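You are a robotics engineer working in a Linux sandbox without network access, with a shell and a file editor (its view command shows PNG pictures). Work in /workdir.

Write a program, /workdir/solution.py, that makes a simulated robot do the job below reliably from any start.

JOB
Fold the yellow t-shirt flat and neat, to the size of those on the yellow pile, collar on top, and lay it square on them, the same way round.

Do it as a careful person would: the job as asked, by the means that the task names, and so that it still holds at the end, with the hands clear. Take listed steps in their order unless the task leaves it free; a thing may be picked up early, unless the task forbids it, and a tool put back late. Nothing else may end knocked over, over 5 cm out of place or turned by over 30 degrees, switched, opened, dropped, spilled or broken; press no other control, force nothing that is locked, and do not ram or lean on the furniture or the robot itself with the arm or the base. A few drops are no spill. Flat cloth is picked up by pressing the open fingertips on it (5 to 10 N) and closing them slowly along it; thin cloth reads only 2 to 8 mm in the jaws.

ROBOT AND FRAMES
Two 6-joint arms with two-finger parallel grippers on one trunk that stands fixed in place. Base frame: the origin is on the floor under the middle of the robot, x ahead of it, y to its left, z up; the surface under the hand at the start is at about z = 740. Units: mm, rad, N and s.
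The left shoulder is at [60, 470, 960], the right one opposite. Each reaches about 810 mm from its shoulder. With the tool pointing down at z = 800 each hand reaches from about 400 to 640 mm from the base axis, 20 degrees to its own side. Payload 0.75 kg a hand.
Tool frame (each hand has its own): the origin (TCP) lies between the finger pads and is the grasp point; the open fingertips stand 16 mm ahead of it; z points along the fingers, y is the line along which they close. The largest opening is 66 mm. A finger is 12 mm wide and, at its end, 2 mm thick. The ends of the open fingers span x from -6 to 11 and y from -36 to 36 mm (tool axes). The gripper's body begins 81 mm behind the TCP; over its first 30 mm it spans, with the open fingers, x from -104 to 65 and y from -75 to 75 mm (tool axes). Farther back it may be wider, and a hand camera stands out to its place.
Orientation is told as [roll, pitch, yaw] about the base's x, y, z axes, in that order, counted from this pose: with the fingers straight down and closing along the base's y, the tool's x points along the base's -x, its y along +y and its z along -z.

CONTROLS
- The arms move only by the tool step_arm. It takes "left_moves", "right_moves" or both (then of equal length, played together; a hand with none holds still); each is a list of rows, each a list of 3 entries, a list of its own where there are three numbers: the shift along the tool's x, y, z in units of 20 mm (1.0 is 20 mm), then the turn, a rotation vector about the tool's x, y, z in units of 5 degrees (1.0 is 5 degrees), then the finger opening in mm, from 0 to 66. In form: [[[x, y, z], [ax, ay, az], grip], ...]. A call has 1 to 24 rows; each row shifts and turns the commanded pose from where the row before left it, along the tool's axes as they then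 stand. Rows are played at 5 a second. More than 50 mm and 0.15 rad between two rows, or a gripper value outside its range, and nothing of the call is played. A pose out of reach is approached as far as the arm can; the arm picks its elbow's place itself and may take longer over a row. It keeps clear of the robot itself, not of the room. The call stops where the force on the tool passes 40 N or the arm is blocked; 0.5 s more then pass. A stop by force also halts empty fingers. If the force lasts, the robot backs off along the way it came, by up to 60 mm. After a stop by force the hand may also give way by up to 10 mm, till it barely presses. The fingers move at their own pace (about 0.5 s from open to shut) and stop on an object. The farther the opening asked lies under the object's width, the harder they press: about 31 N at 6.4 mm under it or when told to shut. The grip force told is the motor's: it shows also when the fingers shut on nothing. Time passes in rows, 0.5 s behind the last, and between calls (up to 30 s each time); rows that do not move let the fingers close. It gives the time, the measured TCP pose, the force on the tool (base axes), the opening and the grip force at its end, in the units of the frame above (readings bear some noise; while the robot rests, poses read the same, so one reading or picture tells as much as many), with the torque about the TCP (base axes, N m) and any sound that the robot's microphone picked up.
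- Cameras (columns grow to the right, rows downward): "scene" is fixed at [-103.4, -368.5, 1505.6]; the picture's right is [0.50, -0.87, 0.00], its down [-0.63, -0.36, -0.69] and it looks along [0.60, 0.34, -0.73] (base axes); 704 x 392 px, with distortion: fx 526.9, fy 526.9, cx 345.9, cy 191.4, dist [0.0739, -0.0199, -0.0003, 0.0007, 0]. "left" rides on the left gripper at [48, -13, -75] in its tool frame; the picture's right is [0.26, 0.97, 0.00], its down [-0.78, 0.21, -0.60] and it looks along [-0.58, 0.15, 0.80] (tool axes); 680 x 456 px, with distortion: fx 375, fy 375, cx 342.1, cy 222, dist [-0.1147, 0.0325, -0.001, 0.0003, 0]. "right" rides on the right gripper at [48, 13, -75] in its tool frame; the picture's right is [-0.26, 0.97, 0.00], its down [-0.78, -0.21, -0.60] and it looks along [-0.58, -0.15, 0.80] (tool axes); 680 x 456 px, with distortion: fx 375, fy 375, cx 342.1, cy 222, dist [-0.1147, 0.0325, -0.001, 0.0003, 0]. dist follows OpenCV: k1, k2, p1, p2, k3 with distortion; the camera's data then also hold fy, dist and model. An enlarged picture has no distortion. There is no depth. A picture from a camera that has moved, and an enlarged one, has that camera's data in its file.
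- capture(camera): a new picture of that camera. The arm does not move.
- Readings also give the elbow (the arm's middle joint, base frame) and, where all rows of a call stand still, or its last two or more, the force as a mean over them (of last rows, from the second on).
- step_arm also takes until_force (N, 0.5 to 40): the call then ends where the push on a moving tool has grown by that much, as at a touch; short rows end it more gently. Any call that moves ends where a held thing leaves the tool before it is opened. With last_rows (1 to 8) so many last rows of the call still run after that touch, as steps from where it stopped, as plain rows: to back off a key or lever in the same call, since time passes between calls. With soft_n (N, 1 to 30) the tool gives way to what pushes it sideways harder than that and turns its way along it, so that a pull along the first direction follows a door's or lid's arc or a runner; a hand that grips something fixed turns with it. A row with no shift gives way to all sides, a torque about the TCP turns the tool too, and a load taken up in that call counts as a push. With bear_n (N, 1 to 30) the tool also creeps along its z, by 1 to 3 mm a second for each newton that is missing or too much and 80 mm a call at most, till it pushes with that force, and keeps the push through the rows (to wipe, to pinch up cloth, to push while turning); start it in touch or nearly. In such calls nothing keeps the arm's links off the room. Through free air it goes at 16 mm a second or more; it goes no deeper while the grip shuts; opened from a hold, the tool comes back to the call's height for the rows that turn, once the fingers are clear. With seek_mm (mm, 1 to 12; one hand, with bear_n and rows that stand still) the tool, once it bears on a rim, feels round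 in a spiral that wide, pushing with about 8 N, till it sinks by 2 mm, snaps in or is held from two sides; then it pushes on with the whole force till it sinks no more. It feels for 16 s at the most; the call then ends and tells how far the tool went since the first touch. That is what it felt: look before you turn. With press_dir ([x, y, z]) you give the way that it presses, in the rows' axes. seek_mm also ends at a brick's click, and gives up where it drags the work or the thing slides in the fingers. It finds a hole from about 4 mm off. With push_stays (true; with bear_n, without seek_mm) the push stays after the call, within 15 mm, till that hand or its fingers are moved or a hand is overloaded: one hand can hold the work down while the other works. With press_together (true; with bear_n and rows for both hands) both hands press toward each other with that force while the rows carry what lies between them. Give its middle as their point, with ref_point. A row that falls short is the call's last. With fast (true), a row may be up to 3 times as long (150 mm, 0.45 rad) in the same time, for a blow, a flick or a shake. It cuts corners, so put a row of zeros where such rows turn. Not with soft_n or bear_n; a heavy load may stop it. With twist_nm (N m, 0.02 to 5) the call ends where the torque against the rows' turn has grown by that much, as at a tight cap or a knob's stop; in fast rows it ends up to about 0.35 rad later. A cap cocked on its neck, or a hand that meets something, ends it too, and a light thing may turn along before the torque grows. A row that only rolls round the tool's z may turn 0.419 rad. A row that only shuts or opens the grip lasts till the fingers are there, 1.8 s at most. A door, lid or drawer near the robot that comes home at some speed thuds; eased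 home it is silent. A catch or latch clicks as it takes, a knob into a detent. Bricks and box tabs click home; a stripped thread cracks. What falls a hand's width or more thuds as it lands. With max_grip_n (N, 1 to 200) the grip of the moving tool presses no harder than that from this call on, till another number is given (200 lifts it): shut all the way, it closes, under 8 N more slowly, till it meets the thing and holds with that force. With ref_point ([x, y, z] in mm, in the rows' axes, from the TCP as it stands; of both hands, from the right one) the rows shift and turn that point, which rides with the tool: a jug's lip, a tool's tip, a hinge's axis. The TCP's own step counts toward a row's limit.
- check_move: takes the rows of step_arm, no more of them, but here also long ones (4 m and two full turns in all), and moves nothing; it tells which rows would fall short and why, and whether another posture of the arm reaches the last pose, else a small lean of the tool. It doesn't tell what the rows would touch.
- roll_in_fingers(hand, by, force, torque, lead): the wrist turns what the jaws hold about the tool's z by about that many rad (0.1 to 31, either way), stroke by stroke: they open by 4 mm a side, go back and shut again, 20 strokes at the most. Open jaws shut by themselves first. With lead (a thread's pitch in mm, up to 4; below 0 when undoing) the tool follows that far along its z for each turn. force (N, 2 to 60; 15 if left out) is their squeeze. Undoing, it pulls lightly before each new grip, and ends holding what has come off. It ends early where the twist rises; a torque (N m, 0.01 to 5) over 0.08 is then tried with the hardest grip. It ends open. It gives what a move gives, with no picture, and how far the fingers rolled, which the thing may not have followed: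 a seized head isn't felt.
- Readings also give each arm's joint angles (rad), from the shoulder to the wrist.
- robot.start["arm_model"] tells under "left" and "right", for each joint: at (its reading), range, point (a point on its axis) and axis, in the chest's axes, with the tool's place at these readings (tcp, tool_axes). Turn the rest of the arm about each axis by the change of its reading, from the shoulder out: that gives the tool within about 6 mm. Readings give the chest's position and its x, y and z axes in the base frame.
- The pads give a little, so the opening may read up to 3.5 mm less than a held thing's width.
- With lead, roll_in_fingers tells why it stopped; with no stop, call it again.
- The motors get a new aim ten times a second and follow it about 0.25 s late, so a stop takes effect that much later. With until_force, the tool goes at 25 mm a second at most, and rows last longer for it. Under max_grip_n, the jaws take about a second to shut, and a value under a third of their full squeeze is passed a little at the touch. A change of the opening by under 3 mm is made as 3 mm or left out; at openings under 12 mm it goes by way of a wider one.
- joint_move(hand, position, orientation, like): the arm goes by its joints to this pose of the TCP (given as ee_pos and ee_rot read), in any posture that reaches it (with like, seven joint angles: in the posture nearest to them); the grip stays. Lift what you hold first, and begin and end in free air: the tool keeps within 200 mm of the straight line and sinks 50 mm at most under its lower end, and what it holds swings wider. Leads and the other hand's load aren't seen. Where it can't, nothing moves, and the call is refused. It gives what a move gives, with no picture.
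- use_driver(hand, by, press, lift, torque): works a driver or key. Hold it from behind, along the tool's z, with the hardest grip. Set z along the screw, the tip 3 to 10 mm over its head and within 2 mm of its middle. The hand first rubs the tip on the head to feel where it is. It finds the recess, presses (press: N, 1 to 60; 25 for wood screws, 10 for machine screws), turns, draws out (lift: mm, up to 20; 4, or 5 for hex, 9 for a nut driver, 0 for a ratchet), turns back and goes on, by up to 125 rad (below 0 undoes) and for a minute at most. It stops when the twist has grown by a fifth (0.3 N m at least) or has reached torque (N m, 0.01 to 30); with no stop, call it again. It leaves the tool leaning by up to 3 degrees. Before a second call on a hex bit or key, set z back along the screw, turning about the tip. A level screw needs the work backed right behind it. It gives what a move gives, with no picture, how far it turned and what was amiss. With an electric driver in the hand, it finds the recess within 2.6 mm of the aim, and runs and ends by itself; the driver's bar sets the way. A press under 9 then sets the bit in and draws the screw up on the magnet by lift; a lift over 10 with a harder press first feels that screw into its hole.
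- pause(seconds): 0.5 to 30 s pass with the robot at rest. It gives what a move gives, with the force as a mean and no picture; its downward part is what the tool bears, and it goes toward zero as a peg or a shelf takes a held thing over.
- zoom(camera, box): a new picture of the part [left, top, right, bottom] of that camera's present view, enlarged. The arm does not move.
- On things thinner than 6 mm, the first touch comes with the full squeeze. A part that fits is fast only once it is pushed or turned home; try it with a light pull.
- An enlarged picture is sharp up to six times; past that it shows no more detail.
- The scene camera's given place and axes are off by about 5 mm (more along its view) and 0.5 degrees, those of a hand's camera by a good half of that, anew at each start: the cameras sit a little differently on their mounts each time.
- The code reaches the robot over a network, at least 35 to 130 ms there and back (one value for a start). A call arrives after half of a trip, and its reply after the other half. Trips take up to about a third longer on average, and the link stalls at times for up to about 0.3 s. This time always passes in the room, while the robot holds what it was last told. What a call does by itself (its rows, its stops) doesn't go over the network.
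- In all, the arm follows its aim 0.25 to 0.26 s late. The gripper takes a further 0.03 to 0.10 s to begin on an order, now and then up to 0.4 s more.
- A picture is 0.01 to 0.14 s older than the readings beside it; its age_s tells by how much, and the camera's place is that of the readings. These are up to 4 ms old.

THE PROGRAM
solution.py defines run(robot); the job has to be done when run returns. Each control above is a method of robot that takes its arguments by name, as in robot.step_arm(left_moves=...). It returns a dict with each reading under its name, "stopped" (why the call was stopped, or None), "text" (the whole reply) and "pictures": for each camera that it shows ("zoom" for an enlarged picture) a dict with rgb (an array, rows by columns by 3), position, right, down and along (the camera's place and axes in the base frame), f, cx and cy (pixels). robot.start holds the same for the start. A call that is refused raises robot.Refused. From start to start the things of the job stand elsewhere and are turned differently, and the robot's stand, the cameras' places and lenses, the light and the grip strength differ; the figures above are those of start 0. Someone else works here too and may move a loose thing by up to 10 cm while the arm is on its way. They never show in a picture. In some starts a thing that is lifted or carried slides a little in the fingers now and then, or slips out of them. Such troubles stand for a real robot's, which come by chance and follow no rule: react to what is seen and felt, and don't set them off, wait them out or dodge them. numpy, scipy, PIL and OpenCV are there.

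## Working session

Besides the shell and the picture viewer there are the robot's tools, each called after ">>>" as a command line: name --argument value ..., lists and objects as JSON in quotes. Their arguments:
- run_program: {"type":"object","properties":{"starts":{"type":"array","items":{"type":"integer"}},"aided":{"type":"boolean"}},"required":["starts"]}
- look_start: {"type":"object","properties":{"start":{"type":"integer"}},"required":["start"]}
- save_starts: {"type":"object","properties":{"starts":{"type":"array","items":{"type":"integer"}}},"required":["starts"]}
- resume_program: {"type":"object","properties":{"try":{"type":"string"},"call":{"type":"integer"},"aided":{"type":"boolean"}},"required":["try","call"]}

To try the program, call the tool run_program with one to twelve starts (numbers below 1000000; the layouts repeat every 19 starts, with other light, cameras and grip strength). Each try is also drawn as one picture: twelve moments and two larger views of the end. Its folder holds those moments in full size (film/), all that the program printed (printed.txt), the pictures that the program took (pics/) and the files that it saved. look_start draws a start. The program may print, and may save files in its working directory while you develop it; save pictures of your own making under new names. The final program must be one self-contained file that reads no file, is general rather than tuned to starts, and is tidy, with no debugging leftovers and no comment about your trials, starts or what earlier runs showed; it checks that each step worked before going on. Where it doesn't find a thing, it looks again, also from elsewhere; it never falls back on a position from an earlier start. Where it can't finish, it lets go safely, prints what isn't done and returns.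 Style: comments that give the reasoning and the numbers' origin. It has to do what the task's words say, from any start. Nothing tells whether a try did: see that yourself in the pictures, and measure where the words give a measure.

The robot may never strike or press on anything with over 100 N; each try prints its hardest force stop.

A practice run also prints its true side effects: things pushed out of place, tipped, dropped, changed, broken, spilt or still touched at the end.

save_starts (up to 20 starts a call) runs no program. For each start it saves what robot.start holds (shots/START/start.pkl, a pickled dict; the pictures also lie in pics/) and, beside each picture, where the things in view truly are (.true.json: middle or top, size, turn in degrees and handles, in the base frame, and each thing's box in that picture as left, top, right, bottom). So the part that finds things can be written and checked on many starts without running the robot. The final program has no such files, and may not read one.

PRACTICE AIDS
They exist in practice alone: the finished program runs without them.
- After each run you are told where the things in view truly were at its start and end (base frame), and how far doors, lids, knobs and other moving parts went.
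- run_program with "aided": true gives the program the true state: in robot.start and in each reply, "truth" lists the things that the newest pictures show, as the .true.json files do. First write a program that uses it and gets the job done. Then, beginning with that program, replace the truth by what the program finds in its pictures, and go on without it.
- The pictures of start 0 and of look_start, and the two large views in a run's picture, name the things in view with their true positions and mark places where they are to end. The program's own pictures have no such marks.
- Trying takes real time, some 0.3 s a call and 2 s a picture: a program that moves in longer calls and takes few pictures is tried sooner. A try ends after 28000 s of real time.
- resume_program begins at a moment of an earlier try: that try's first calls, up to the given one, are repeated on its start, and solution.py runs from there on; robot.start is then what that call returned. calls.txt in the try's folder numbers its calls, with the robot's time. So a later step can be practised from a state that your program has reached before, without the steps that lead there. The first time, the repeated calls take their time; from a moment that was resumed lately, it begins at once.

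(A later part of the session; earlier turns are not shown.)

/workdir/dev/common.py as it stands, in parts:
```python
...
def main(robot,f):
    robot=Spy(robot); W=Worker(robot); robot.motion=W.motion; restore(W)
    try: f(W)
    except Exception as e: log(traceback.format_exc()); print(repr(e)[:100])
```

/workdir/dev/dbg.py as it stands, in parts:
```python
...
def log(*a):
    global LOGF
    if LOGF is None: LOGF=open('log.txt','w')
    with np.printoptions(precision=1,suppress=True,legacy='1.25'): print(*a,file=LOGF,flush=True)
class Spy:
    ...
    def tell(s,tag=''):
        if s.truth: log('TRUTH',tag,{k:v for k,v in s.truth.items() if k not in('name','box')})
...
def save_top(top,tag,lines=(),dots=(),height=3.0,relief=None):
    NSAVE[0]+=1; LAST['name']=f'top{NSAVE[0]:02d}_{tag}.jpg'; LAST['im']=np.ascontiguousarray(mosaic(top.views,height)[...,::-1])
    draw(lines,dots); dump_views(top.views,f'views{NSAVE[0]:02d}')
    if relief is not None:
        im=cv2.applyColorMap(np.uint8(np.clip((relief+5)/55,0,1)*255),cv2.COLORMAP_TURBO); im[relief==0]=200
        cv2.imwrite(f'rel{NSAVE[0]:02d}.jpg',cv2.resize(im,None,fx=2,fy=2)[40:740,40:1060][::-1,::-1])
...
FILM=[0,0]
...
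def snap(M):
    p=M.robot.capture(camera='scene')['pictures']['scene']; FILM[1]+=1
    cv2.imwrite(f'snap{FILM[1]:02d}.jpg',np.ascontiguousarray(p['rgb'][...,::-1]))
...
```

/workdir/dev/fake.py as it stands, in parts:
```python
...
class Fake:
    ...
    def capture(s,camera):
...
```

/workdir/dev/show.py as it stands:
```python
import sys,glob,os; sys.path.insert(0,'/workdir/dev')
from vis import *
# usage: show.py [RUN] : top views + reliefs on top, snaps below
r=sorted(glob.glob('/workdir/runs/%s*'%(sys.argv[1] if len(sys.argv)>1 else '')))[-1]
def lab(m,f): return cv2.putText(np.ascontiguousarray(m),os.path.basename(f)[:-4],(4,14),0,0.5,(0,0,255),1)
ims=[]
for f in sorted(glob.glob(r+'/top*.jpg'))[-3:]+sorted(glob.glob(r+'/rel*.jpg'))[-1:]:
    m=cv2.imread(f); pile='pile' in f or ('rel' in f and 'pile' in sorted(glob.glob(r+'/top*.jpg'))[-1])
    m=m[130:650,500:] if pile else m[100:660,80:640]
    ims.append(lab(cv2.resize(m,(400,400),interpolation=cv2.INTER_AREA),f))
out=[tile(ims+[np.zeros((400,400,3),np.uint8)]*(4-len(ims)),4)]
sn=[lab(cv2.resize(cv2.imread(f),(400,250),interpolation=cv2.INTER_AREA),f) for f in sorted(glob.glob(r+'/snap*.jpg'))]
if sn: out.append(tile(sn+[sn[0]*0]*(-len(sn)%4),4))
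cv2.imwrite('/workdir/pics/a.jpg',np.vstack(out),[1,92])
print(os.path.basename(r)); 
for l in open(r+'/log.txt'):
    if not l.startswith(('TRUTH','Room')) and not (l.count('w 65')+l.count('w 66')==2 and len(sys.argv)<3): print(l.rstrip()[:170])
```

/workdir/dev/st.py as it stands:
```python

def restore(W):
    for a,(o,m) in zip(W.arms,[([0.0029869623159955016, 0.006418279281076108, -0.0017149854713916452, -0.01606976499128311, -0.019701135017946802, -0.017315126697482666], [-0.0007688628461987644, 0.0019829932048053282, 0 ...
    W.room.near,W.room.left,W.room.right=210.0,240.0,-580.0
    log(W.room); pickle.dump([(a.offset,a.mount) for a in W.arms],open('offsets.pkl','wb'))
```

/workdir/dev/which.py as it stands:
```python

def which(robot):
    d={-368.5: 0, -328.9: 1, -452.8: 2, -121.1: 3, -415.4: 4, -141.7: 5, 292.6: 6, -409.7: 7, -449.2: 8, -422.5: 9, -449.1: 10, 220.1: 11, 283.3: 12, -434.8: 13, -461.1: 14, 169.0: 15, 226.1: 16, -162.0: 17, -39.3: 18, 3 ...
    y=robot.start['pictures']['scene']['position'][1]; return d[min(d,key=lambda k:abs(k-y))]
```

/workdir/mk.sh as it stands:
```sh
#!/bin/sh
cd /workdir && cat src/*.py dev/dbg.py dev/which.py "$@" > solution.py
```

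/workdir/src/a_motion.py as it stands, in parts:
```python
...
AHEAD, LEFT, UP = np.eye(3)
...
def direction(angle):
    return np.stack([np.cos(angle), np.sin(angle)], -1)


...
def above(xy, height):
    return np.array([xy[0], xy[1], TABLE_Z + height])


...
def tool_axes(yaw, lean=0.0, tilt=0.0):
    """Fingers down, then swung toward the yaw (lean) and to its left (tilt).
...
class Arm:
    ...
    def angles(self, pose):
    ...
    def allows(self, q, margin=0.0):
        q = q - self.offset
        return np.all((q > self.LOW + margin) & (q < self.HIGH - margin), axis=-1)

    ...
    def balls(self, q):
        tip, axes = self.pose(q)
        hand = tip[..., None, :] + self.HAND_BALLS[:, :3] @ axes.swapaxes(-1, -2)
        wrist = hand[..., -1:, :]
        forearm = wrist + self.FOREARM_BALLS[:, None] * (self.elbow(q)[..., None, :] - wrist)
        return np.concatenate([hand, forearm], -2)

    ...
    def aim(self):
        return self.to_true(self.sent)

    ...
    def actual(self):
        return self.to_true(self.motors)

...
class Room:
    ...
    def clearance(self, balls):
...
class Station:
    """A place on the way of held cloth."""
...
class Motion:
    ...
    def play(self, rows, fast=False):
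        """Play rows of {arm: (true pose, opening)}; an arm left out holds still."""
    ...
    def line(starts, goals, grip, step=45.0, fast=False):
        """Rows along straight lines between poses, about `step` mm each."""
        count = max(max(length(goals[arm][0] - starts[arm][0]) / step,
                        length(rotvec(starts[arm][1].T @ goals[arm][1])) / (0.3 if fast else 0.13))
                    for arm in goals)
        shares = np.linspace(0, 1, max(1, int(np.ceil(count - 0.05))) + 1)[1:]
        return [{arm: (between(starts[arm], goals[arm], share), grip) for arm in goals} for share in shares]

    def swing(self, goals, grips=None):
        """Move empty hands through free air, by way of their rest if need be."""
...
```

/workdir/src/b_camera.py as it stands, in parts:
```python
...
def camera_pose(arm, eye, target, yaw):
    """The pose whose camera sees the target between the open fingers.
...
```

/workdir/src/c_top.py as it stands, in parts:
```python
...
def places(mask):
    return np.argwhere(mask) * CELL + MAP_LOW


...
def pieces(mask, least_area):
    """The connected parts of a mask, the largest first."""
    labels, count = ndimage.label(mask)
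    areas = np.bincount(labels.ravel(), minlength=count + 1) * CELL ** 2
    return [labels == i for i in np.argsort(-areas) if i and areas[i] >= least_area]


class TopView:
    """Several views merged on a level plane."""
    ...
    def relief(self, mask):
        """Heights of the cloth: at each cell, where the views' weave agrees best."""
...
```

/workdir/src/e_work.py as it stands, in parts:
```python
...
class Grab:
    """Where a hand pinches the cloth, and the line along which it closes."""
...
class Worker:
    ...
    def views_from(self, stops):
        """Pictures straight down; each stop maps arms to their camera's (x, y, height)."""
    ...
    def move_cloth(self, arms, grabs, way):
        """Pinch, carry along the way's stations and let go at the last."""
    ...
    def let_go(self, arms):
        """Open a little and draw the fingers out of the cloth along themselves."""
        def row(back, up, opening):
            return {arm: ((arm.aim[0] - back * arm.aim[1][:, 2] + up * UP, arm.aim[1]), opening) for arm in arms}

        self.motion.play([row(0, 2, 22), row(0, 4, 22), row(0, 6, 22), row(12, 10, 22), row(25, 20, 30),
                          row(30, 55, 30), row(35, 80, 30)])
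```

>>> resume_program --try "012_start5" --call 151 --aided true

```text
start 5: the program ran to its end; ended at 282 s after 39 calls; force stops 0; side effects: none; picture: runs/015_start5/film.png
truly, at the start (base frame, mm): yellow t-shirt middle [458.0, -106.0, 762.0], its own corners (two of the hem, then the upper outer ends) [[420.0, -146.0, 743.0], [460.0, -99.0, 742.0], [512.0, -152.0, 741.0], [375.0, -15.0, 742.0]], the middle of its top edge [488.0, -57.0, 742.0], 22% lying open; folded yellow t-shirt middle [522.0, -367.0, 771.0], turned -103.0 degrees; folded yellow t-shirt middle [518.0, -378.0, 750.0], turned -106.0 degrees
truly, at the end (base frame, mm): yellow t-shirt middle [383.0, 131.0, 756.0], its own corners (two of the hem, then the upper outer ends) [[434.0, 141.0, 773.0], [339.0, 146.0, 769.0], [441.0, 153.0, 748.0], [393.0, 158.0, 756.0]], the middle of its top edge [372.0, 228.0, 742.0], 24% lying open; folded yellow t-shirt middle [522.0, -367.0, 771.0], turned -103.0 degrees
truly, parts that move: fourth bench drawer slides from 0 (shut) to 360 (open) mm: 0 at the start, 0 to 0 on the way, 0 at the end
```

```bash
cd /workdir; python3 dev/show.py
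```

```text
015_start5
MOVE ['left'] [(array([374., 148.]), 90.0)] to [[378, 208, 10]]
  plan cost 0.07 cpu 0.0 [('l', 'off', 0.0, 'z0', array([ 0., -0.]), 'z1', array([-0. ,  0.3]))]
  #1 rows 8 t 231.9 real 1 | l at [371 143 834] err [-3 -5 13] F [ 2 -1  3] w 35.8 | r at [ 370 -402 1165] err [ 0 -2  5] F [6 2 6] w 65.6
  #2 rows 2 t 232.9 real 2 | l at [373 142 776] err [-1 -6 11] F [ 1 -2  2] w 35.8 | r at [ 370 -402 1165] err [ 0 -2  5] F [4 0 5] w 65.6
  #3 rows 3 t 234.1 real 5 | l at [375 148 741] err [-1 -6 13] F [-3  2  6] w 35.8 | r at [ 370 -402 1165] err [ 0 -2  5] F [5 1 4] w 65.6
  #4 rows 1 t 234.9 real 10 | l at [375 148 741] err [ 0 -6 15] F [-5  5 11] w 35.8 | r at [ 370 -402 1165] err [ 0 -2  5] F [5 2 4] w 65.6
  #5 rows 8 t 237.1 real 22 | l at [376 143 741] err [  0 -10  13] F [ 4 -5  9] w 5.8 | r at [ 369 -403 1165] err [-1 -3  4] F [3 0 4] w 65.6
  #6 rows 2 t 238.7 real 29 | l at [369 150 752] err [-5  2 -3] F [-1  0 -4] w 1.9 | r at [ 369 -403 1165] err [-1 -3  4] F [4 0 4] w 65.6
  #7 rows 4 t 240.1 real 33 | l at [375 207 757] err [-3 -1  7] F [-6  5  2] w 1.9 | r at [ 369 -403 1165] err [-1 -3  4] F [4 2 2] w 65.6
  #8 rows 7 t 242.1 real 39 | l at [373 198 859] err [-5  2 -4] F [ 0  0 -4] w 29.8 | r at [ 369 -403 1164] err [-1 -3  4] F [4 1 3] w 65.6
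LOOK 1 strip area 72200 red 0 H [ 1.9  6.7 11.8 15.  20.8] call 14
RECT [380.1  32.8] [437.5 179.9] 92.0
travel 363.5852203560892
MOVE ['left', 'right'] [(array([ 314.3, -172.9]), 2.0), (array([ 456.2, -167.1]), 2.0)] to [[299.0, 190.0, 28.0], [451.0, 196.0, 28.0]]
the right hand cannot follow the cloth's way
MOVE ['left', 'right'] [(array([ 314.3, -172.9]), 2.0), (array([ 456.2, -167.1]), 2.0)] to [[300.0, 170.0, 28.0], [451.0, 176.0, 28.0]]
the right hand cannot follow the cloth's way
MOVE ['left', 'right'] [(array([ 314.3, -172.9]), 2.0), (array([ 456.2, -167.1]), 2.0)] to [[300.0, 150.0, 28.0], [452.0, 156.0, 28.0]]
  plan cost 3.92 cpu 0.9 [('l', 'off', 0.0, 'z0', array([ 0. , -0.6]), 'z1', array([-0.2, -0.5])), ('r', 'off', 0.0, 'z0', array([0., 0.]), 'z1', array([0.4, 0.6]))]
  #15 rows 20 t 254.9 real 54 | l at [ 313 -171  824] err [-2  2  4] F [-4  9  2] w 35.8 | r at [ 460 -166  832] err [ 4  1 12] F [2 1 3] w 35.8
  #16 rows 2 t 255.9 real 55 | l at [ 313 -174  768] err [-1 -1  3] F [-4 10  2] w 35.8 | r at [ 461 -166  777] err [ 5  1 12] F [1 1 2] w 35.8
  #17 rows 3 t 257.1 real 58 | l at [ 313 -176  749] err [-2 -3 12] F [0 0 3] w 35.8 | r at [ 457 -166  742] err [ 5  2 13] F [-1 -3  7] w 35.8
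  #18 rows 1 t 257.8 real 61 | l at [ 314 -176  749] err [-2 -3 14] F [0 0 3] w 35.8 | r at [ 457 -166  741] err [ 5  2 13] F [-1 -2  8] w 35.8
  #19 rows 1 t 258.6 real 64 | l at [ 314 -176  748] err [-1 -4 16] F [-1  1  5] w 35.8 | r at [ 457 -166  741] err [ 5  2 13] F [-2 -2  9] w 35.8
  #20 rows 1 t 259.4 real 67 | l at [ 314 -176  748] err [-1 -4 18] F [-3  5  7] w 35.8 | r at [ 457 -166  741] err [ 5  2 13] F [-2 -2  8] w 35.8
  #21 rows 1 t 260.2 real 69 | l at [ 315 -177  747] err [-1 -4 20] F [-5  9  9] w 35.8 | r at [ 457 -166  741] err [ 5  2 13] F [-1 -2  9] w 35.8
  #22 rows 8 t 262.4 real 78 | l at [ 319 -177  748] err [ 4 -5 19] F [-2  4  7] w 5.8 | r at [ 456 -164  741] err [ 4  4 11] F [-1  0  6] w 6.4
  #23 rows 2 t 263.6 real 84 | l at [ 315 -169  750] err [ 1  4 -5] F [ 5 -9 -3] w 3.5 | r at [ 451 -168  749] err [-5 -1 -6] F [ 0  1 -5] w 6.1
  #24 rows 6 t 265.5 real 92 | l at [309 -85 856] err [ 2  4 -4] F [ 6 -8 -3] w 3.2 | r at [455 -83 848] err [ -4  -1 -12] F [ 0  2 -3] w 6.1
  #26 rows 6 t 267.4 real 101 | l at [310  -2 901] err [6 1 7] F [ 4 -4  0] w 3.2 | r at [455   5 904] err [-2  1 11] F [-1  1  1] w 6.1
  #28 rows 6 t 269.3 real 110 | l at [304  97 819] err [2 0 3] F [ 6 -5 -2] w 3.2 | r at [447 104 822] err [-6  0  6] F [ -9 -10   2] w 6.1
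  #30 rows 4 t 271.0 real 120 | l at [305 145 779] err [ 5 -5 11] F [4 0 3] w 3.2 | r at [448 158 775] err [-4  1  8] F [ -7 -11   4] w 6.1
  #32 rows 7 t 273.1 real 132 | l at [302 171 878] err [-4  3  0] F [ 0  1 -4] w 30.4 | r at [439 133 863] err [ 3 -1 -7] F [ 6 12 -3] w 30.1
LOOK 2 packet area 35004 red 0 H [ 1.6 18.4 30.7 34.8 42.4] call 39
```

View /workdir/pics/a.jpg

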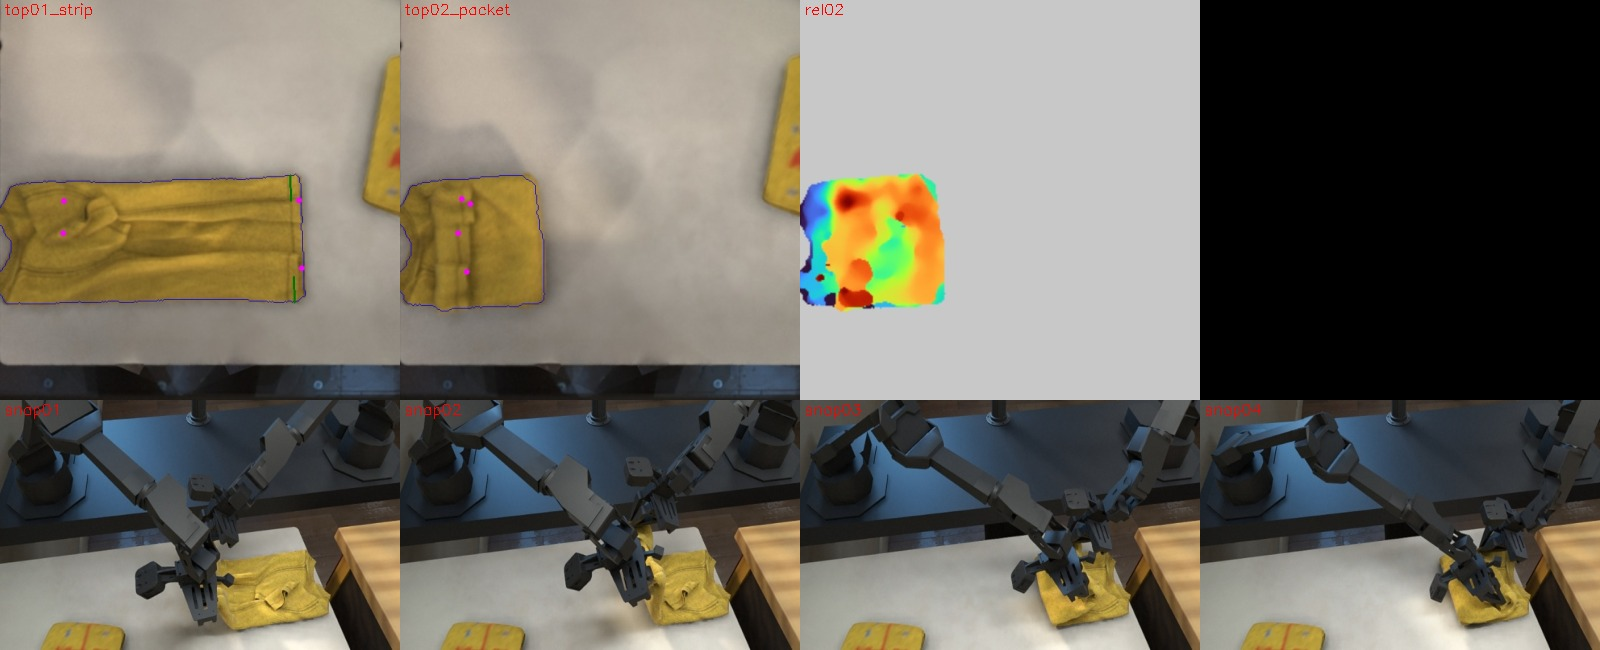

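```bash
cd /workdir && cat >> dev/common.py <<'E'
def side_axes(h,th,flip):
    return tool_axes(h-flip*np.pi/2,0.0,flip*th)
def pile_look(W,tag='pile'):
    R=W.right; W.motion.swing({W.left:W.left.rest})
    top=TopView(W.views_from([{R:(500,-330,520)},{R:(470,-450,520)},{R:(400,-360,520)}]),60)
    c=[m for m in pieces(top.cloth,8000) if places(m)[:,1].mean()<-270]; H=top.relief(c[0])
    log('PILE H',np.percentile(H[c[0]],[5,25,50,75,95]),cv2.minAreaRect(np.float32(places(c[0]))))
    save_top(top,tag,[],W.robot.truth['own_corners'] if W.robot.truth else (),height=65,relief=(H-42)*(H!=0)); W.robot.tell(tag)
def side_snap(W):
    p=W.robot.capture(camera='left')['pictures']['left']; FILM[1]+=1
    cv2.imwrite(f'snap{FILM[1]:02d}.jpg',np.ascontiguousarray(p['rgb'][40:320,130:550,::-1]))
def check(W,arm,poses):
    for p in poses:
        q=arm.angles(p); log('  pose',p[0],np.degrees(q).round(),arm.allows(q),W.room.clearance(arm.balls(q)).round())
E
cat > dev/g3.py <<'E'

def transfer(W):
    M=W.motion; L,R=W.arms; W.room.right=-650; rad=np.radians
    edge=np.array([382.,37]); h0=rad(93); d=np.r_[direction(h0),0]; th=rad(55); flip=1
    n=d*np.cos(th)+UP*np.sin(th); A=side_axes(h0,th,flip)
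    P=lambda s,z,o:(above(edge,z)+s*d+(o/2+2)*n,A)
    pc=np.array([522.,-367]); h1=rad(-13); up=direction(h1)
    at=lambda u,z,t:(above(pc+u*up,42+z),side_axes(h1,rad(t),flip))
    way=[P(35,2,0),(above(edge+60*d[:2],120),side_axes(h0,rad(35),flip)),(above(edge+20*d[:2],270),side_axes(h0,rad(15),flip)),
         (above((500,-200),280),side_axes(rad(40),rad(0),flip)),at(105,215,5),at(70,165,5),at(-5,85,20),at(-70,16,45)]
    check(W,R,[P(-15,60,66)]+way)
    M.swing({R:P(-15,80,66),L:camera_pose(L,above((300,170),330),above((470,-250),90),rad(-65))},{R:66})
    M.play([{R:(P(-15,z,66),66)} for z in(50,25)]); trim=R.aim[0]-R.actual[0]; f0=R.force[2]
    T=lambda p:(p[0]+trim,p[1])
    M.play([{R:(T(P(-15,z,66)),66)} for z in(12,4,0)])
    for _ in range(4):
        if R.force[2]-f0>3: break
        trim=trim-2.5*UP; M.play([{R:(T(P(-15,0,66)),66)}])
    M.play([{R:(T(P(s,0,66)),66)} for s in np.linspace(-5,38,5)]); snap(M)
    M.play([{R:(T(P(38,0,o)),o)} for o in (55,44,33,22,11,0,0)]); snap(M)
    for a,b in zip(way,way[1:]):
        M.play(M.line({R:a},{R:b},0,30)); snap(M); side_snap(W)
    W.let_go([R]); pile_look(W)
def run(robot): main(robot,transfer)
E
./mk.sh dev/st.py dev/common.py dev/g3.py; cat dev/fake.py | head -50; python3 dev/fake.py 5 pics/m5.png; grep -v '#' /tmp/fk/log.txt | head -20
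```

```text
"""kinematic stand-in: plays rows exactly, shows one fixed top picture on the table plane"""
import numpy as np, cv2, pickle, json, sys, os
sys.path.insert(0,'/workdir/dev')
from scipy.spatial.transform import Rotation as Rot
import vis, lib0
class Fake:
    class Refused(Exception): pass
    def __init__(s,st=12,image=None):
        s.start=pickle.load(open(f'/workdir/shots/{st}/start.pkl','rb')); s.start['truth']=json.load(open(f'/workdir/shots/{st}/pics/000_scene.true.json'))['things']
        s.s=dict(s.start); s.pose={h:(np.array(s.s[h+'_ee_pos']),lib0.rpy(s.s[h+'_ee_rot'])) for h in lib0.HANDS}
        s.imgs=image or []; s.shut=False; s.img=s.imgs.pop(0) if image else vis.ortho(s.start['pictures']['scene'],750,(120,820),(-700,320),1,False)
        s.cam={}
        for h in lib0.HANDS:
            p=s.start['pictures'][h]; t,R=s.pose[h]; s.cam[h]=(R.T@(p['position']-t),R.T@np.column_stack([p['right'],p['down'],p['along']]))
    def step_arm(s,fast=False,**k):
        f=3 if fast else 1
        for h in lib0.HANDS:
            rows=k.get(h+'_moves',[]); assert len(rows)<=24
            for sh,tw,g in rows:
                p,R=s.pose[h]; assert np.linalg.norm(sh)*20<=50*f and np.radians(np.linalg.norm(tw)*5)<=.15*f and 0<=g<=66
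                s.pose[h]=(p+R@sh*20,R@Rot.from_rotvec(np.radians(tw)*5).as_matrix()); s.s[h+'_gripper_width']=max(g,3)
                q=lib0.joints(h,*s.pose[h])
                if q is not None and (q[1]>1.22 or q[4]>2.19 or abs(q[5])>3.05): print('LIMIT',h,q)
            s.s[h+'_ee_pos']=s.pose[h][0].tolist(); s.s[h+'_ee_rot']=Rot.from_matrix(s.pose[h][1]@lib0.DOWN).as_euler('xyz').tolist()
        shut=min(s.s[h+'_gripper_width'] for h in lib0.HANDS)<=3
        if s.shut and not shut and s.imgs: s.img=s.imgs.pop(0)
        s.shut=shut
        s.s['t']=round(s.s['t']+.2*len(rows)+.6,1); s.s['text']=''
        return dict(s.s)
    def pause(s,seconds): return dict(s.s)
    def capture(s,camera):
        p=dict(s.start['pictures'][camera])
        if camera!='scene':
            t,R=s.pose[camera]; c=t+R@s.cam[camera][0]; A=R@s.cam[camera][1]; p.update(position=c,right=A[:,0],down=A[:,1],along=A[:,2])
            if not hasattr(s,'n'):
                uv=np.stack(np.meshgrid(np.arange(680.),np.arange(456.)),-1).reshape(-1,1,2)
                n=cv2.undistortPoints(uv,np.array([[p['f'],0,p['cx']],[0,p['f'],p['cy']],[0,0,1]]),p['dist']).reshape(456,680,2); s.n=np.dstack([n,np.ones((456,680))])
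            d=s.n@A.T; P=c+d*((745-c[2])/np.minimum(d[...,2:],-1e-3))
            p['rgb']=cv2.remap(s.img,np.float32(319-P[...,1]),np.float32(819-P[...,0]),1)[...,::-1]
        return dict(stopped=None,text='',pictures={camera:p},truth=s.start['truth'])
if __name__=='__main__':
    os.makedirs('/tmp/fk',exist_ok=True); os.chdir('/tmp/fk'); os.system('rm -f /tmp/fk/*')
    sys.path.insert(0,'/workdir'); import solution
    solution.run(Fake(int(sys.argv[1]) if len(sys.argv)>1 else 12, [cv2.imread(os.path.join('/workdir',f)) for f in sys.argv[2:]]))
IndexError('list index out of range')
Room(near=210.0, left=240.0, right=-580.0)
  pose [381.7  42.1 828.7] [ 45.  52.  78.  82.  38. -23.] True 76.0
  pose [380.1  73.1 743.6] [ 48.  67.  68.  91.  35. -31.] True -9.0
  pose [378.9  96.9 860. ] [54. 59. 47. 29. 49. 37.] True 147.0
  pose [ 381.   57. 1010.] [ 55.  66.   0.   9. 102.  55.] False 218.0
  pose [ 500. -200. 1020.] [ 32.  47.  30.   0. 103.  82.] True 264.0
  pose [ 624.3 -390.6  997. ] [  9.  65.   0.  -2. 110. 111.] False 144.0
  pose [ 590.2 -382.7  947. ] [ 10.  46.  46.  -2.  83. 113.] True 152.0
  pose [ 517.1 -365.9  867. ] [ 17.  29.  93. -15.  42. 130.] True 175.0
  pose [ 453.8 -351.3  798. ] [  32.   31.  123. -106.   31. -126.] True 66.0
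Traceback (most recent call last):
  File "/workdir/solution.py", line 960, in main
    try: f(W)
         ~^^^
  File "/workdir/solution.py", line 998, in transfer
    W.let_go([R]); pile_look(W)
                   ~~~~~~~~~^^^
  File "/workdir/solution.py", line 967, in pile_look
    c=[m for m in pieces(top.cloth,8000) if places(m)[:,1].mean()<-270]; H=top.relief(c[0])
                                                                                      ~^^^
```

```bash
cd /workdir && sed -i 's/(above(edge+20\*d\[:2\],270),side_axes(h0,rad(15),flip))/(above(edge+0*d[:2],250),side_axes(h0,rad(30),flip))/; s/at(105,215,5),at(70,165,5),at(-5,85,20),at(-70,16,45)/at(105,215,15),at(70,165,10),at(-5,85,20),at(-70,18,27)/' dev/g3.py && ./mk.sh dev/st.py dev/common.py dev/g3.py; python3 dev/fake.py 5 pics/m5.png; grep pose /tmp/fk/log.txt | head -20
```

```text
IndexError('list index out of range')
  pose [381.7  42.1 828.7] [ 45.  52.  78.  82.  38. -23.] True 76.0
  pose [380.1  73.1 743.6] [ 48.  67.  68.  91.  35. -31.] True -9.0
  pose [378.9  96.9 860. ] [54. 59. 47. 29. 49. 37.] True 147.0
  pose [382.  37. 990.] [51. 45. 45. 21. 68. 44.] True 252.0
  pose [ 500. -200. 1020.] [ 32.  47.  30.   0. 103.  82.] True 264.0
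  pose [ 624.3 -390.6  997. ] [ 10.  46.  38.  -6.  83. 113.] True 148.0
  pose [ 590.2 -382.7  947. ] [ 11.  42.  54.  -4.  76. 115.] True 154.0
  pose [ 517.1 -365.9  867. ] [ 17.  29.  93. -15.  42. 130.] True 175.0
  pose [ 453.8 -351.3  800. ] [ 25.  28. 114. -47.  23. 169.] True 101.0
```

>>> resume_program --try "015_start5" --call 39 --aided true

```text
start 5: the program ran to its end; ended at 53 s after 6 calls; force stops 1, the hardest at 40 N; side effects: party tee is still touched; picture: runs/016_start5/film.png
truly, at the start (base frame, mm): yellow t-shirt middle [458.0, -106.0, 762.0], its own corners (two of the hem, then the upper outer ends) [[420.0, -146.0, 743.0], [460.0, -99.0, 742.0], [512.0, -152.0, 741.0], [375.0, -15.0, 742.0]], the middle of its top edge [488.0, -57.0, 742.0], 22% lying open; folded yellow t-shirt middle [522.0, -367.0, 771.0], turned -103.0 degrees; folded yellow t-shirt middle [518.0, -378.0, 750.0], turned -106.0 degrees
truly, at the end (base frame, mm): yellow t-shirt middle [458.0, -104.0, 761.0], its own corners (two of the hem, then the upper outer ends) [[420.0, -146.0, 742.0], [460.0, -99.0, 742.0], [511.0, -152.0, 741.0], [377.0, -15.0, 742.0]], the middle of its top edge [488.0, -56.0, 742.0], 22% lying open; folded yellow t-shirt middle [522.0, -367.0, 771.0], turned -103.0 degrees; folded yellow t-shirt middle [518.0, -378.0, 750.0], turned -106.0 degrees
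Interrupted('stopped in row 5 (right hand): the force on the tool passed its limit at 40 N (the read
```

```bash
cd /workdir && tail -3 runs/015_start5/calls.txt; grep -A1 '#' runs/016_start5/log.txt | cut -c1-200
```

```text
188 281.4 s step_arm
189 281.4 s capture
190 281.5 s capture
  #1 rows 20 t 47.8 real 2 | l at [ 331   90 1004] err [ 0  1 -8] F [ 6 -6  2] w 65.9 | r at [384  42 853] err [2 0 4] F [0 0 3] w 65.9
  #2 rows 2 t 48.8 real 3 | l at [ 331   90 1004] err [ 0  1 -8] F [ 5 -6  2] w 65.9 | r at [382  40 794] err [ 1 -2  0] F [-5 -4  3] w 65.9
  #3 rows 3 t 50.0 real 8 | l at [ 331   91 1004] err [ 0  1 -8] F [ 6 -6  1] w 65.9 | r at [383  40 769] err [ 2 -4  0] F [-4 -5  4] w 65.9
  #4 rows 1 t 50.8 real 10 | l at [ 331   91 1004] err [ 0  1 -8] F [ 4 -5  1] w 65.9 | r at [384  41 767] err [ 3 -3  1] F [-4 -5  4] w 65.9
  #5 rows 1 t 51.5 real 14 | l at [ 331   91 1004] err [ 0  1 -8] F [ 5 -5  1] w 65.9 | r at [385  41 766] err [ 4 -3  2] F [-5 -6  8] w 65.6
  #6 rows 5 t 53.0 real 20 | l at [ 332   91 1005] err [ 1  1 -7] F [ 2 -2  2] w 65.9 | r at [396  63 766] err [ 18 -33   2] F [2 1 1] w 65.6
     > stops so far: 1, the hardest at 40 N
```

```bash
cd /workdir && sed -i 's/M.play(\[{R:(T(P(s,0,66)),66)} for s in np.linspace(-5,38,5)\])/M.play([{R:(T(P(s,7,66)),66)} for s in np.linspace(-15,35,6)])/; s/T(P(38,0,o))/T(P(35,7,o))/; s/way=\[P(35,2,0)/way=[P(35,8,0)/' dev/g3.py && ./mk.sh dev/st.py dev/common.py dev/g3.py
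```

```text
(no output)
```

>>> resume_program --try "015_start5" --call 190 --aided true

```text
start 5: the program ran to its end; ended at 317 s after 39 calls; force stops 0; side effects: none; picture: runs/017_start5/film.png
truly, at the start (base frame, mm): yellow t-shirt middle [458.0, -106.0, 762.0], its own corners (two of the hem, then the upper outer ends) [[420.0, -146.0, 743.0], [460.0, -99.0, 742.0], [512.0, -152.0, 741.0], [375.0, -15.0, 742.0]], the middle of its top edge [488.0, -57.0, 742.0], 22% lying open; folded yellow t-shirt middle [522.0, -367.0, 771.0], turned -103.0 degrees; folded yellow t-shirt middle [518.0, -378.0, 750.0], turned -106.0 degrees
truly, at the end (base frame, mm): yellow t-shirt middle [518.0, -373.0, 801.0], its own corners (two of the hem, then the upper outer ends) [[584.0, -416.0, 789.0], [625.0, -371.0, 803.0], [509.0, -419.0, 795.0], [557.0, -411.0, 783.0]], the middle of its top edge [606.0, -412.0, 806.0], 23% lying open; folded yellow t-shirt middle [522.0, -367.0, 771.0], turned -103.0 degrees; folded yellow t-shirt middle [518.0, -378.0, 750.0], turned -106.0 degrees
truly, parts that move: fourth bench drawer slides from 0 (shut) to 360 (open) mm: 0 at the start, 0 to 0 on the way, 0 at the end
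```

```bash
cd /workdir; python3 dev/show.py | sed 's/| l at.*| r/| r/'
```

```text
017_start5
  pose [381.7  42.1 828.7] [ 45.  52.  78.  82.  38. -23.] True 76.0
  pose [380.1  73.1 749.6] [ 48.  66.  69.  90.  35. -30.] True -3.0
  pose [378.9  96.9 860. ] [54. 59. 47. 29. 49. 37.] True 147.0
  pose [382.  37. 990.] [51. 45. 45. 21. 68. 44.] True 252.0
  pose [ 500. -200. 1020.] [ 32.  47.  30.   0. 103.  82.] True 264.0
  pose [ 624.3 -390.6  997. ] [ 10.  46.  38.  -6.  83. 113.] True 148.0
  pose [ 590.2 -382.7  947. ] [ 11.  42.  54.  -4.  76. 115.] True 154.0
  pose [ 517.1 -365.9  867. ] [ 17.  29.  93. -15.  42. 130.] True 175.0
  pose [ 453.8 -351.3  800. ] [ 25.  28. 114. -47.  23. 169.] True 101.0
  #9 rows 7 t 293.1 real 21 | r at [382  80 751] err [ 2  4 13] F [0 0 4] w 4.2
  #11 rows 4 t 294.9 real 32 | r at [376  91 847] err [ -3  -6 -13] F [ 0  0 -5] w 4.2
  #14 rows 5 t 296.6 real 44 | r at [380  35 976] err [ -2  -2 -14] F [ 0  1 -5] w 4.2
  #17 rows 9 t 299.2 real 63 | r at [ 494 -202 1022] err [-5 -2  2] F [-10  -7  -4] w 4.2
  #20 rows 8 t 301.9 real 84 | r at [ 622 -394  996] err [-2 -3 -1] F [-5  0 -1] w 3.8
  #23 rows 2 t 303.3 real 94 | r at [ 592 -385  935] err [  1  -2 -12] F [12  2  1] w 3.8
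  #26 rows 4 t 304.8 real 105 | r at [ 516 -365  860] err [-2  1 -7] F [ 8  2 -2] w 3.8
  #29 rows 4 t 306.4 real 117 | r at [ 455 -352  802] err [ 1 -1  1] F [ 5  2 -2] w 3.8
  #32 rows 7 t 308.6 real 130 | r at [ 433 -352  905] err [-6 -4 -6] F [ 0  0 -4] w 29.8
  #33 rows 6 t 310.4 real 133 | r at [ 433 -352  905] err [-6 -4 -6] F [ 1  0 -4] w 29.8
PILE H [48.5 65.4 72.4 77.8 85.3] ((514.6986694335938, -378.13702392578125), (202.01304626464844, 210.67408752441406), 69.44395446777344)
```

View /workdir/pics/a.jpg

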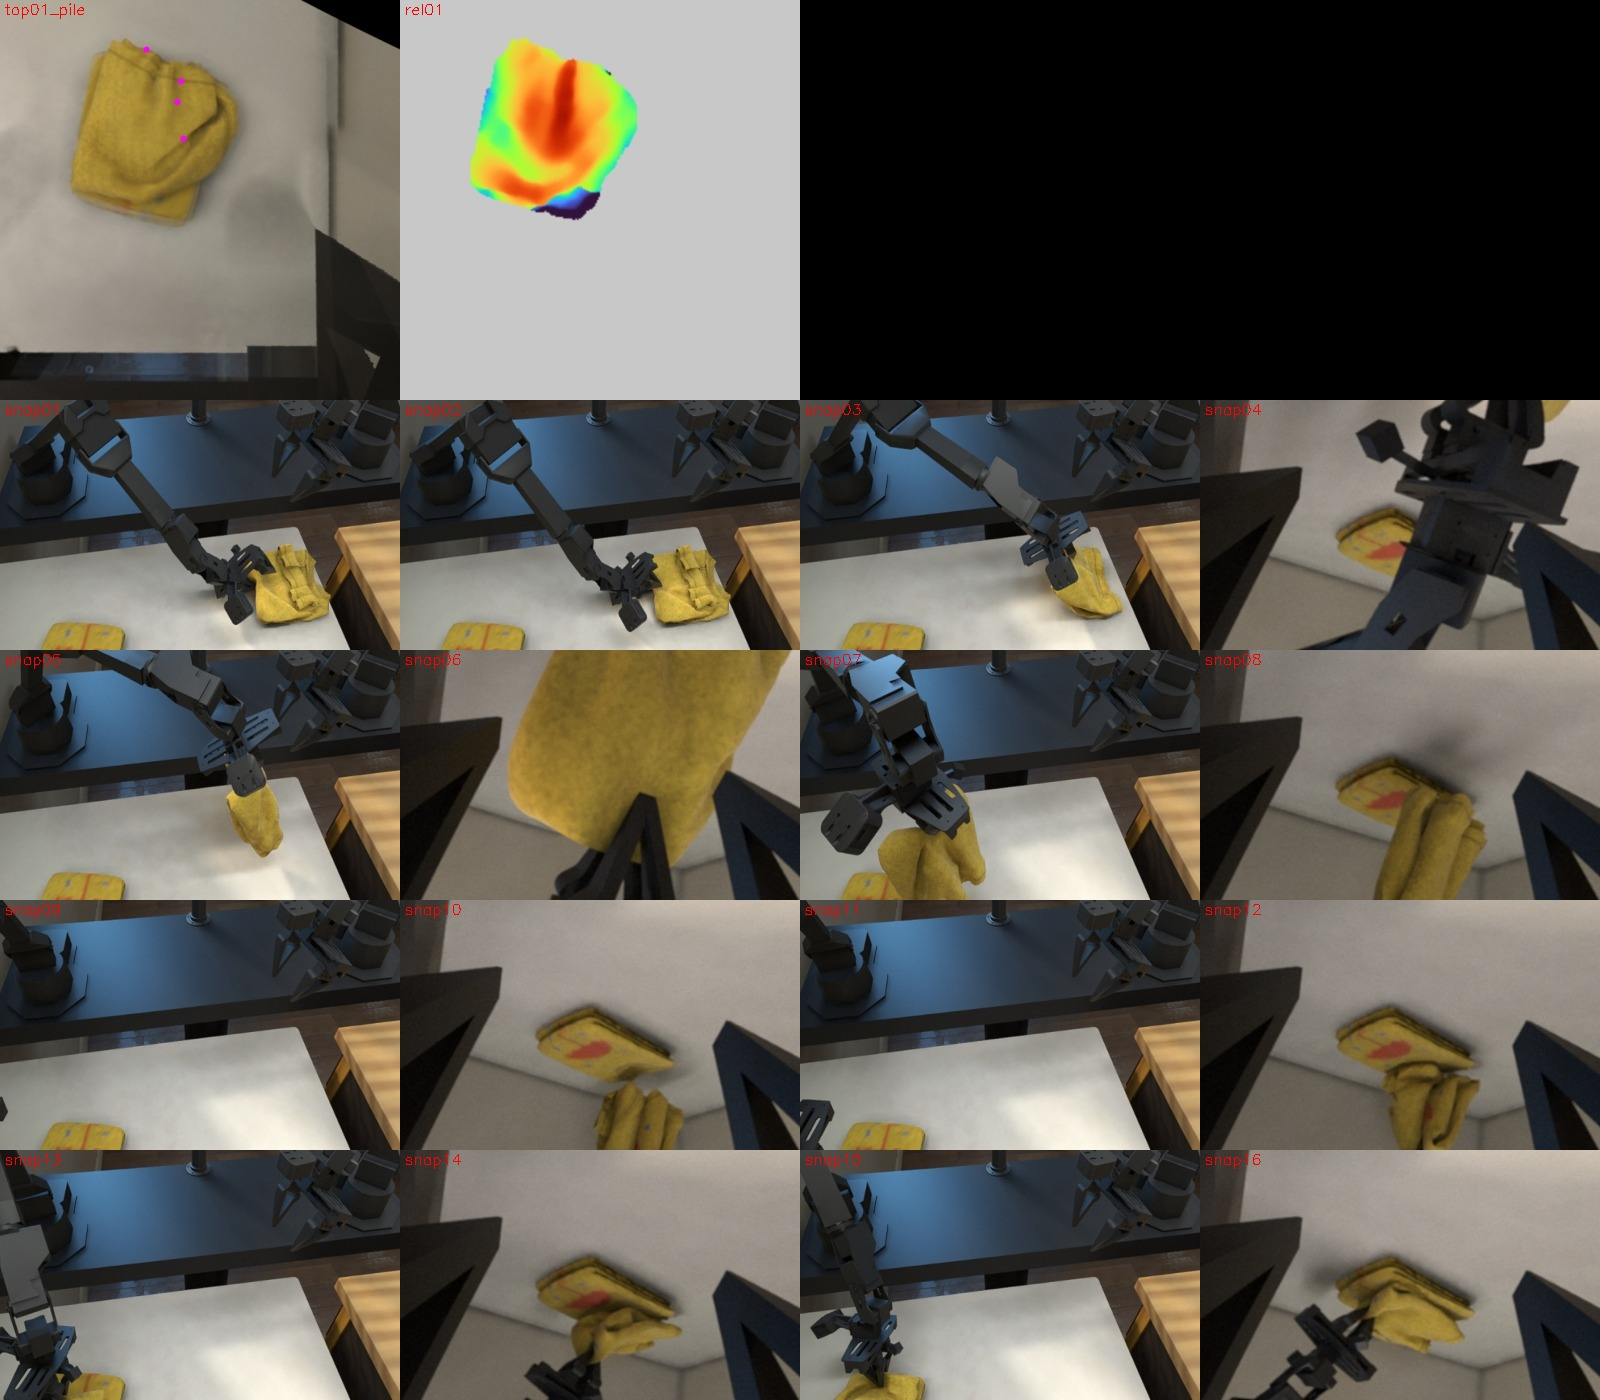

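```bash
cd /workdir && sed -i 's/side_axes(h1,rad(t),flip))/side_axes(h1,rad(t),-flip))/; s/side_axes(rad(40),rad(0),flip)/side_axes(rad(130),rad(0),flip)/; s/at(-70,18,27)/at(-70,16,45)/; s/M.play(M.line({R:a},{R:b},0,30)); snap(M); side_snap(W)/M.play(M.line({R:a},{R:b},0,30)); (side_snap(W) if b[0][1]<-100 else snap(M))/; s/; snap(M)$//; s/above((300,170),330),above((470,-250),90),rad(-65))/above((330,150),300),above((520,-360),150),rad(115))/' dev/g3.py && ./mk.sh dev/st.py dev/common.py dev/g3.py; python3 dev/fake.py 5 pics/m5.png; grep pose /tmp/fk/log.txt | head -20
```

```text
TypeError('cannot unpack non-iterable NoneType object')
  pose [381.7  42.1 828.7] [ 45.  52.  78.  82.  38. -23.] True 76.0
  pose [380.1  73.1 749.6] [ 48.  66.  69.  90.  35. -30.] True -3.0
  pose [378.9  96.9 860. ] [54. 59. 47. 29. 49. 37.] True 147.0
  pose [382.  37. 990.] [51. 45. 45. 21. 68. 44.] True 252.0
  pose [ 500. -200. 1020.] [ 32.  47.  30.   0. 103.  -8.] True 264.0
  pose [ 624.3 -390.6  997. ] [ 10.  46.  38.  -6.  83. -67.] True 186.0
  pose [ 590.2 -382.7  947. ] [ 11.  42.  54.  -4.  76. -65.] True 186.0
  pose [ 517.1 -365.9  867. ] [ 17.  29.  93. -15.  42. -50.] True 179.0
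  pose [ 453.8 -351.3  798. ] [  32.   31.  123. -106.   31.   54.] True 66.0
    M.swing({R:P(-15,80,66),L:camera_pose(L,above((330,150),300),above((520,-360),150),rad(115))},{R:66})
    end = {**now, **{arm: arm.angles(pose) for arm, pose in goals.items()}}
    tip, axes = pose
```

```bash
cd /workdir && cat >> dev/common.py <<'E'
WATCH=(above((300,120),330),tool_axes(np.radians(-62)+np.pi,-1.75))
E
sed -i 's/camera_pose(L,above((330,150),300),above((520,-360),150),rad(115))/WATCH/' dev/g3.py; sed -i 's/\[40:320,130:550,::-1\]/[70:340,125:555,::-1]/' dev/common.py; ./mk.sh dev/st.py dev/common.py dev/g3.py; python3 dev/fake.py 5 pics/m5.png
```

```text
IndexError('list index out of range')
```

>>> resume_program --try "015_start5" --call 190 --aided true

```text
start 5: the program ran to its end; ended at 317 s after 30 calls; force stops 0; side effects: none; picture: runs/018_start5/film.png
truly, at the start (base frame, mm): yellow t-shirt middle [458.0, -106.0, 762.0], its own corners (two of the hem, then the upper outer ends) [[420.0, -146.0, 743.0], [460.0, -99.0, 742.0], [512.0, -152.0, 741.0], [375.0, -15.0, 742.0]], the middle of its top edge [488.0, -57.0, 742.0], 22% lying open; folded yellow t-shirt middle [522.0, -367.0, 771.0], turned -103.0 degrees; folded yellow t-shirt middle [518.0, -378.0, 750.0], turned -106.0 degrees
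truly, at the end (base frame, mm): yellow t-shirt middle [528.0, -370.0, 803.0], its own corners (two of the hem, then the upper outer ends) [[626.0, -353.0, 783.0], [578.0, -412.0, 783.0], [546.0, -350.0, 827.0], [666.0, -348.0, 774.0]], the middle of its top edge [573.0, -379.0, 783.0], 25% lying open; folded yellow t-shirt middle [522.0, -367.0, 771.0], turned -103.0 degrees; folded yellow t-shirt middle [518.0, -378.0, 750.0], turned -106.0 degrees
```

```bash
cd /workdir; python3 dev/show.py | sed 's/| l at.*| r/| r/' | grep -v pose
```

```text
018_start5
  #8 rows 7 t 294.1 real 19 | r at [383  78 750] err [ 2  4 13] F [0 0 3] w 5.4
  #9 rows 4 t 295.7 real 27 | r at [374  92 847] err [ -5  -5 -13] F [ 0  0 -4] w 4.2
  #11 rows 5 t 297.5 real 43 | r at [381  34 978] err [ -1  -3 -12] F [ 0 -1 -3] w 4.2
  #13 rows 9 t 299.9 real 64 | r at [ 495 -202 1015] err [-5 -2 -5] F [-6 -3 -5] w 4.2
  #15 rows 8 t 302.2 real 80 | r at [ 623 -396  999] err [-1 -6  2] F [-1  0  2] w 4.2
  #17 rows 2 t 303.3 real 89 | r at [ 592 -386  935] err [  1  -3 -12] F [14  2  0] w 4.2
  #19 rows 4 t 304.8 real 101 | r at [ 515 -365  860] err [-2  1 -7] F [ 7  2 -2] w 4.2
  #21 rows 4 t 306.3 real 113 | r at [ 456 -351  804] err [2 0 6] F [1 0 3] w 3.8
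  #23 rows 7 t 308.4 real 123 | r at [ 424 -350  897] err [-5 -4 -5] F [ 0  0 -4] w 29.8
  #24 rows 11 t 311.2 real 126 | r at [ 424 -349  899] err [-5 -3 -4] F [ 1  1 -4] w 29.8
PILE H [53.1 67.2 75.2 84.9 98. ] ((528.807861328125, -366.187744140625), (191.9542999267578, 227.28640747070312), 75.3236083984375)
```

View /workdir/pics/a.jpg

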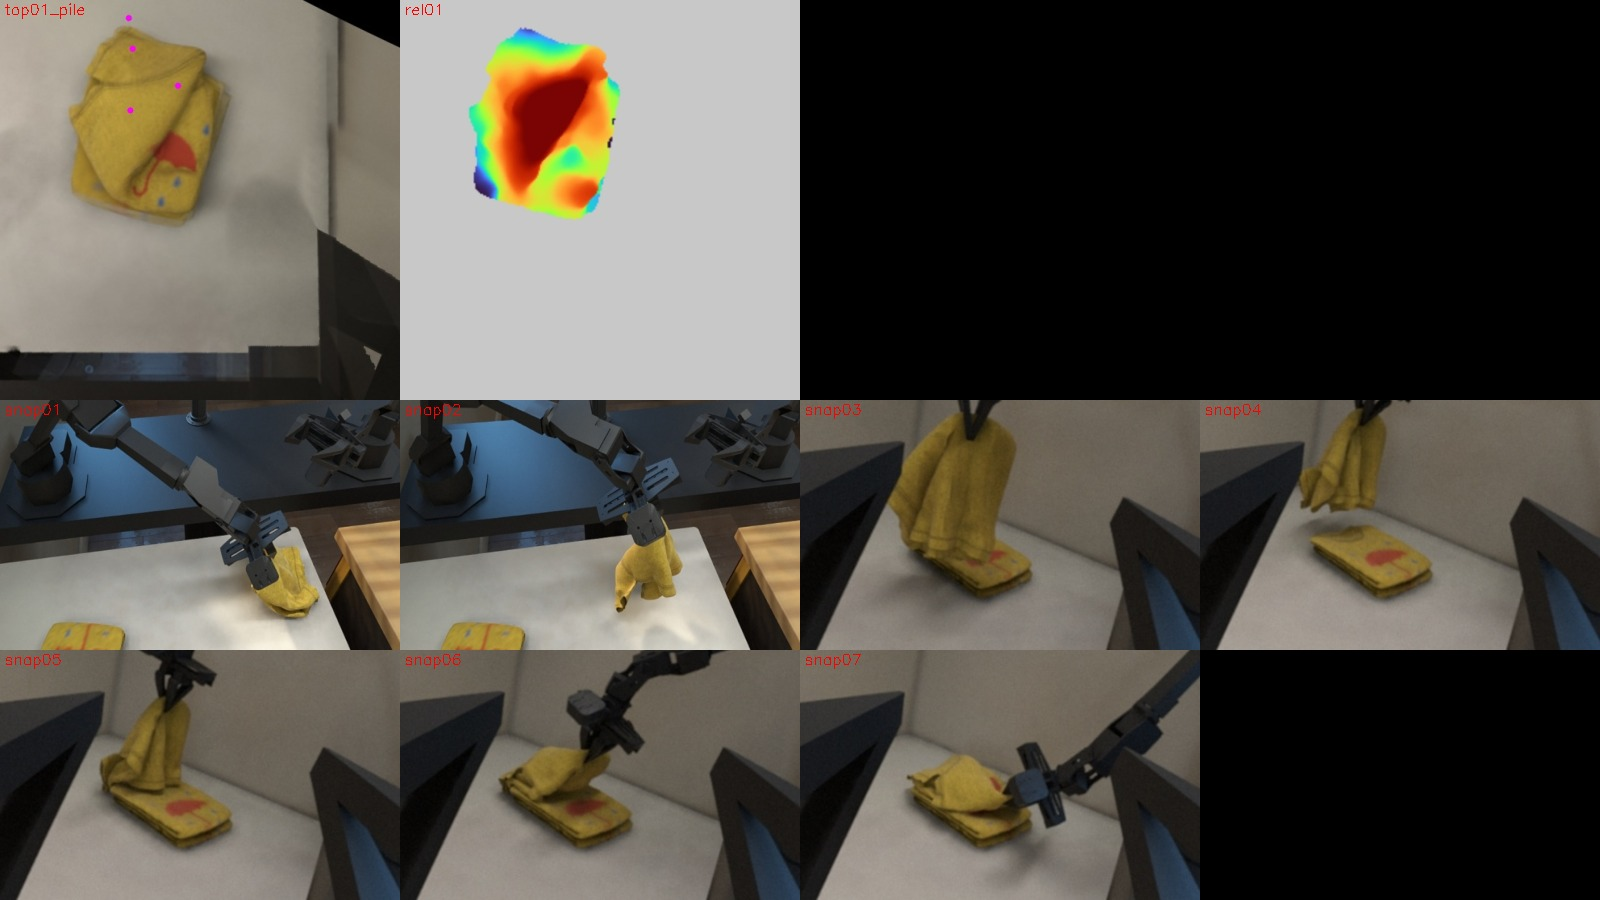

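```bash
cd /workdir && cat > dev/g4.py <<'E'

def transfer(W):
    M=W.motion; L,R=W.arms; W.room.right=-610; rad=np.radians
    L.rest=WATCH
    g=Grab(np.array([455.,62]),direction(rad(-46)),44)
    st=lambda x,y,h,tw:Station([(x,y,h)],rad(tw),step=22)
    way=[st(560,-40,20,0),st(650,-170,35,-10),st(672,-260,65,-20),st(660,-370,65,-35),st(590,-440,65,-55),st(500,-455,62,-80),st(405,-425,58,-103)]
    FILM[0]=5; globals()['snap']=lambda M:side_snap(W)
    W.move_cloth([R],[g],way); FILM[0]=0; pile_look(W)
def run(robot): main(robot,transfer)
E
./mk.sh dev/st.py dev/common.py dev/g4.py; python3 dev/fake.py 5 pics/m5.png
```

```text
IndexError('list index out of range')
```

>>> resume_program --try "015_start5" --call 190 --aided true

```text
start 5: the program ran to its end; ended at 319 s after 34 calls; force stops 0; side effects: none; picture: runs/019_start5/film.png
truly, at the start (base frame, mm): yellow t-shirt middle [458.0, -106.0, 762.0], its own corners (two of the hem, then the upper outer ends) [[420.0, -146.0, 743.0], [460.0, -99.0, 742.0], [512.0, -152.0, 741.0], [375.0, -15.0, 742.0]], the middle of its top edge [488.0, -57.0, 742.0], 22% lying open; folded yellow t-shirt middle [522.0, -367.0, 771.0], turned -103.0 degrees; folded yellow t-shirt middle [518.0, -378.0, 750.0], turned -106.0 degrees
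truly, at the end (base frame, mm): yellow t-shirt middle [487.0, -397.0, 779.0], its own corners (two of the hem, then the upper outer ends) [[479.0, -445.0, 801.0], [535.0, -380.0, 794.0], [477.0, -454.0, 768.0], [504.0, -417.0, 778.0]], the middle of its top edge [579.0, -431.0, 743.0], 23% lying open; folded yellow t-shirt middle [349.0, -316.0, 771.0], turned 178.0 degrees; folded yellow t-shirt middle [442.0, -383.0, 750.0], turned -136.0 degrees
```

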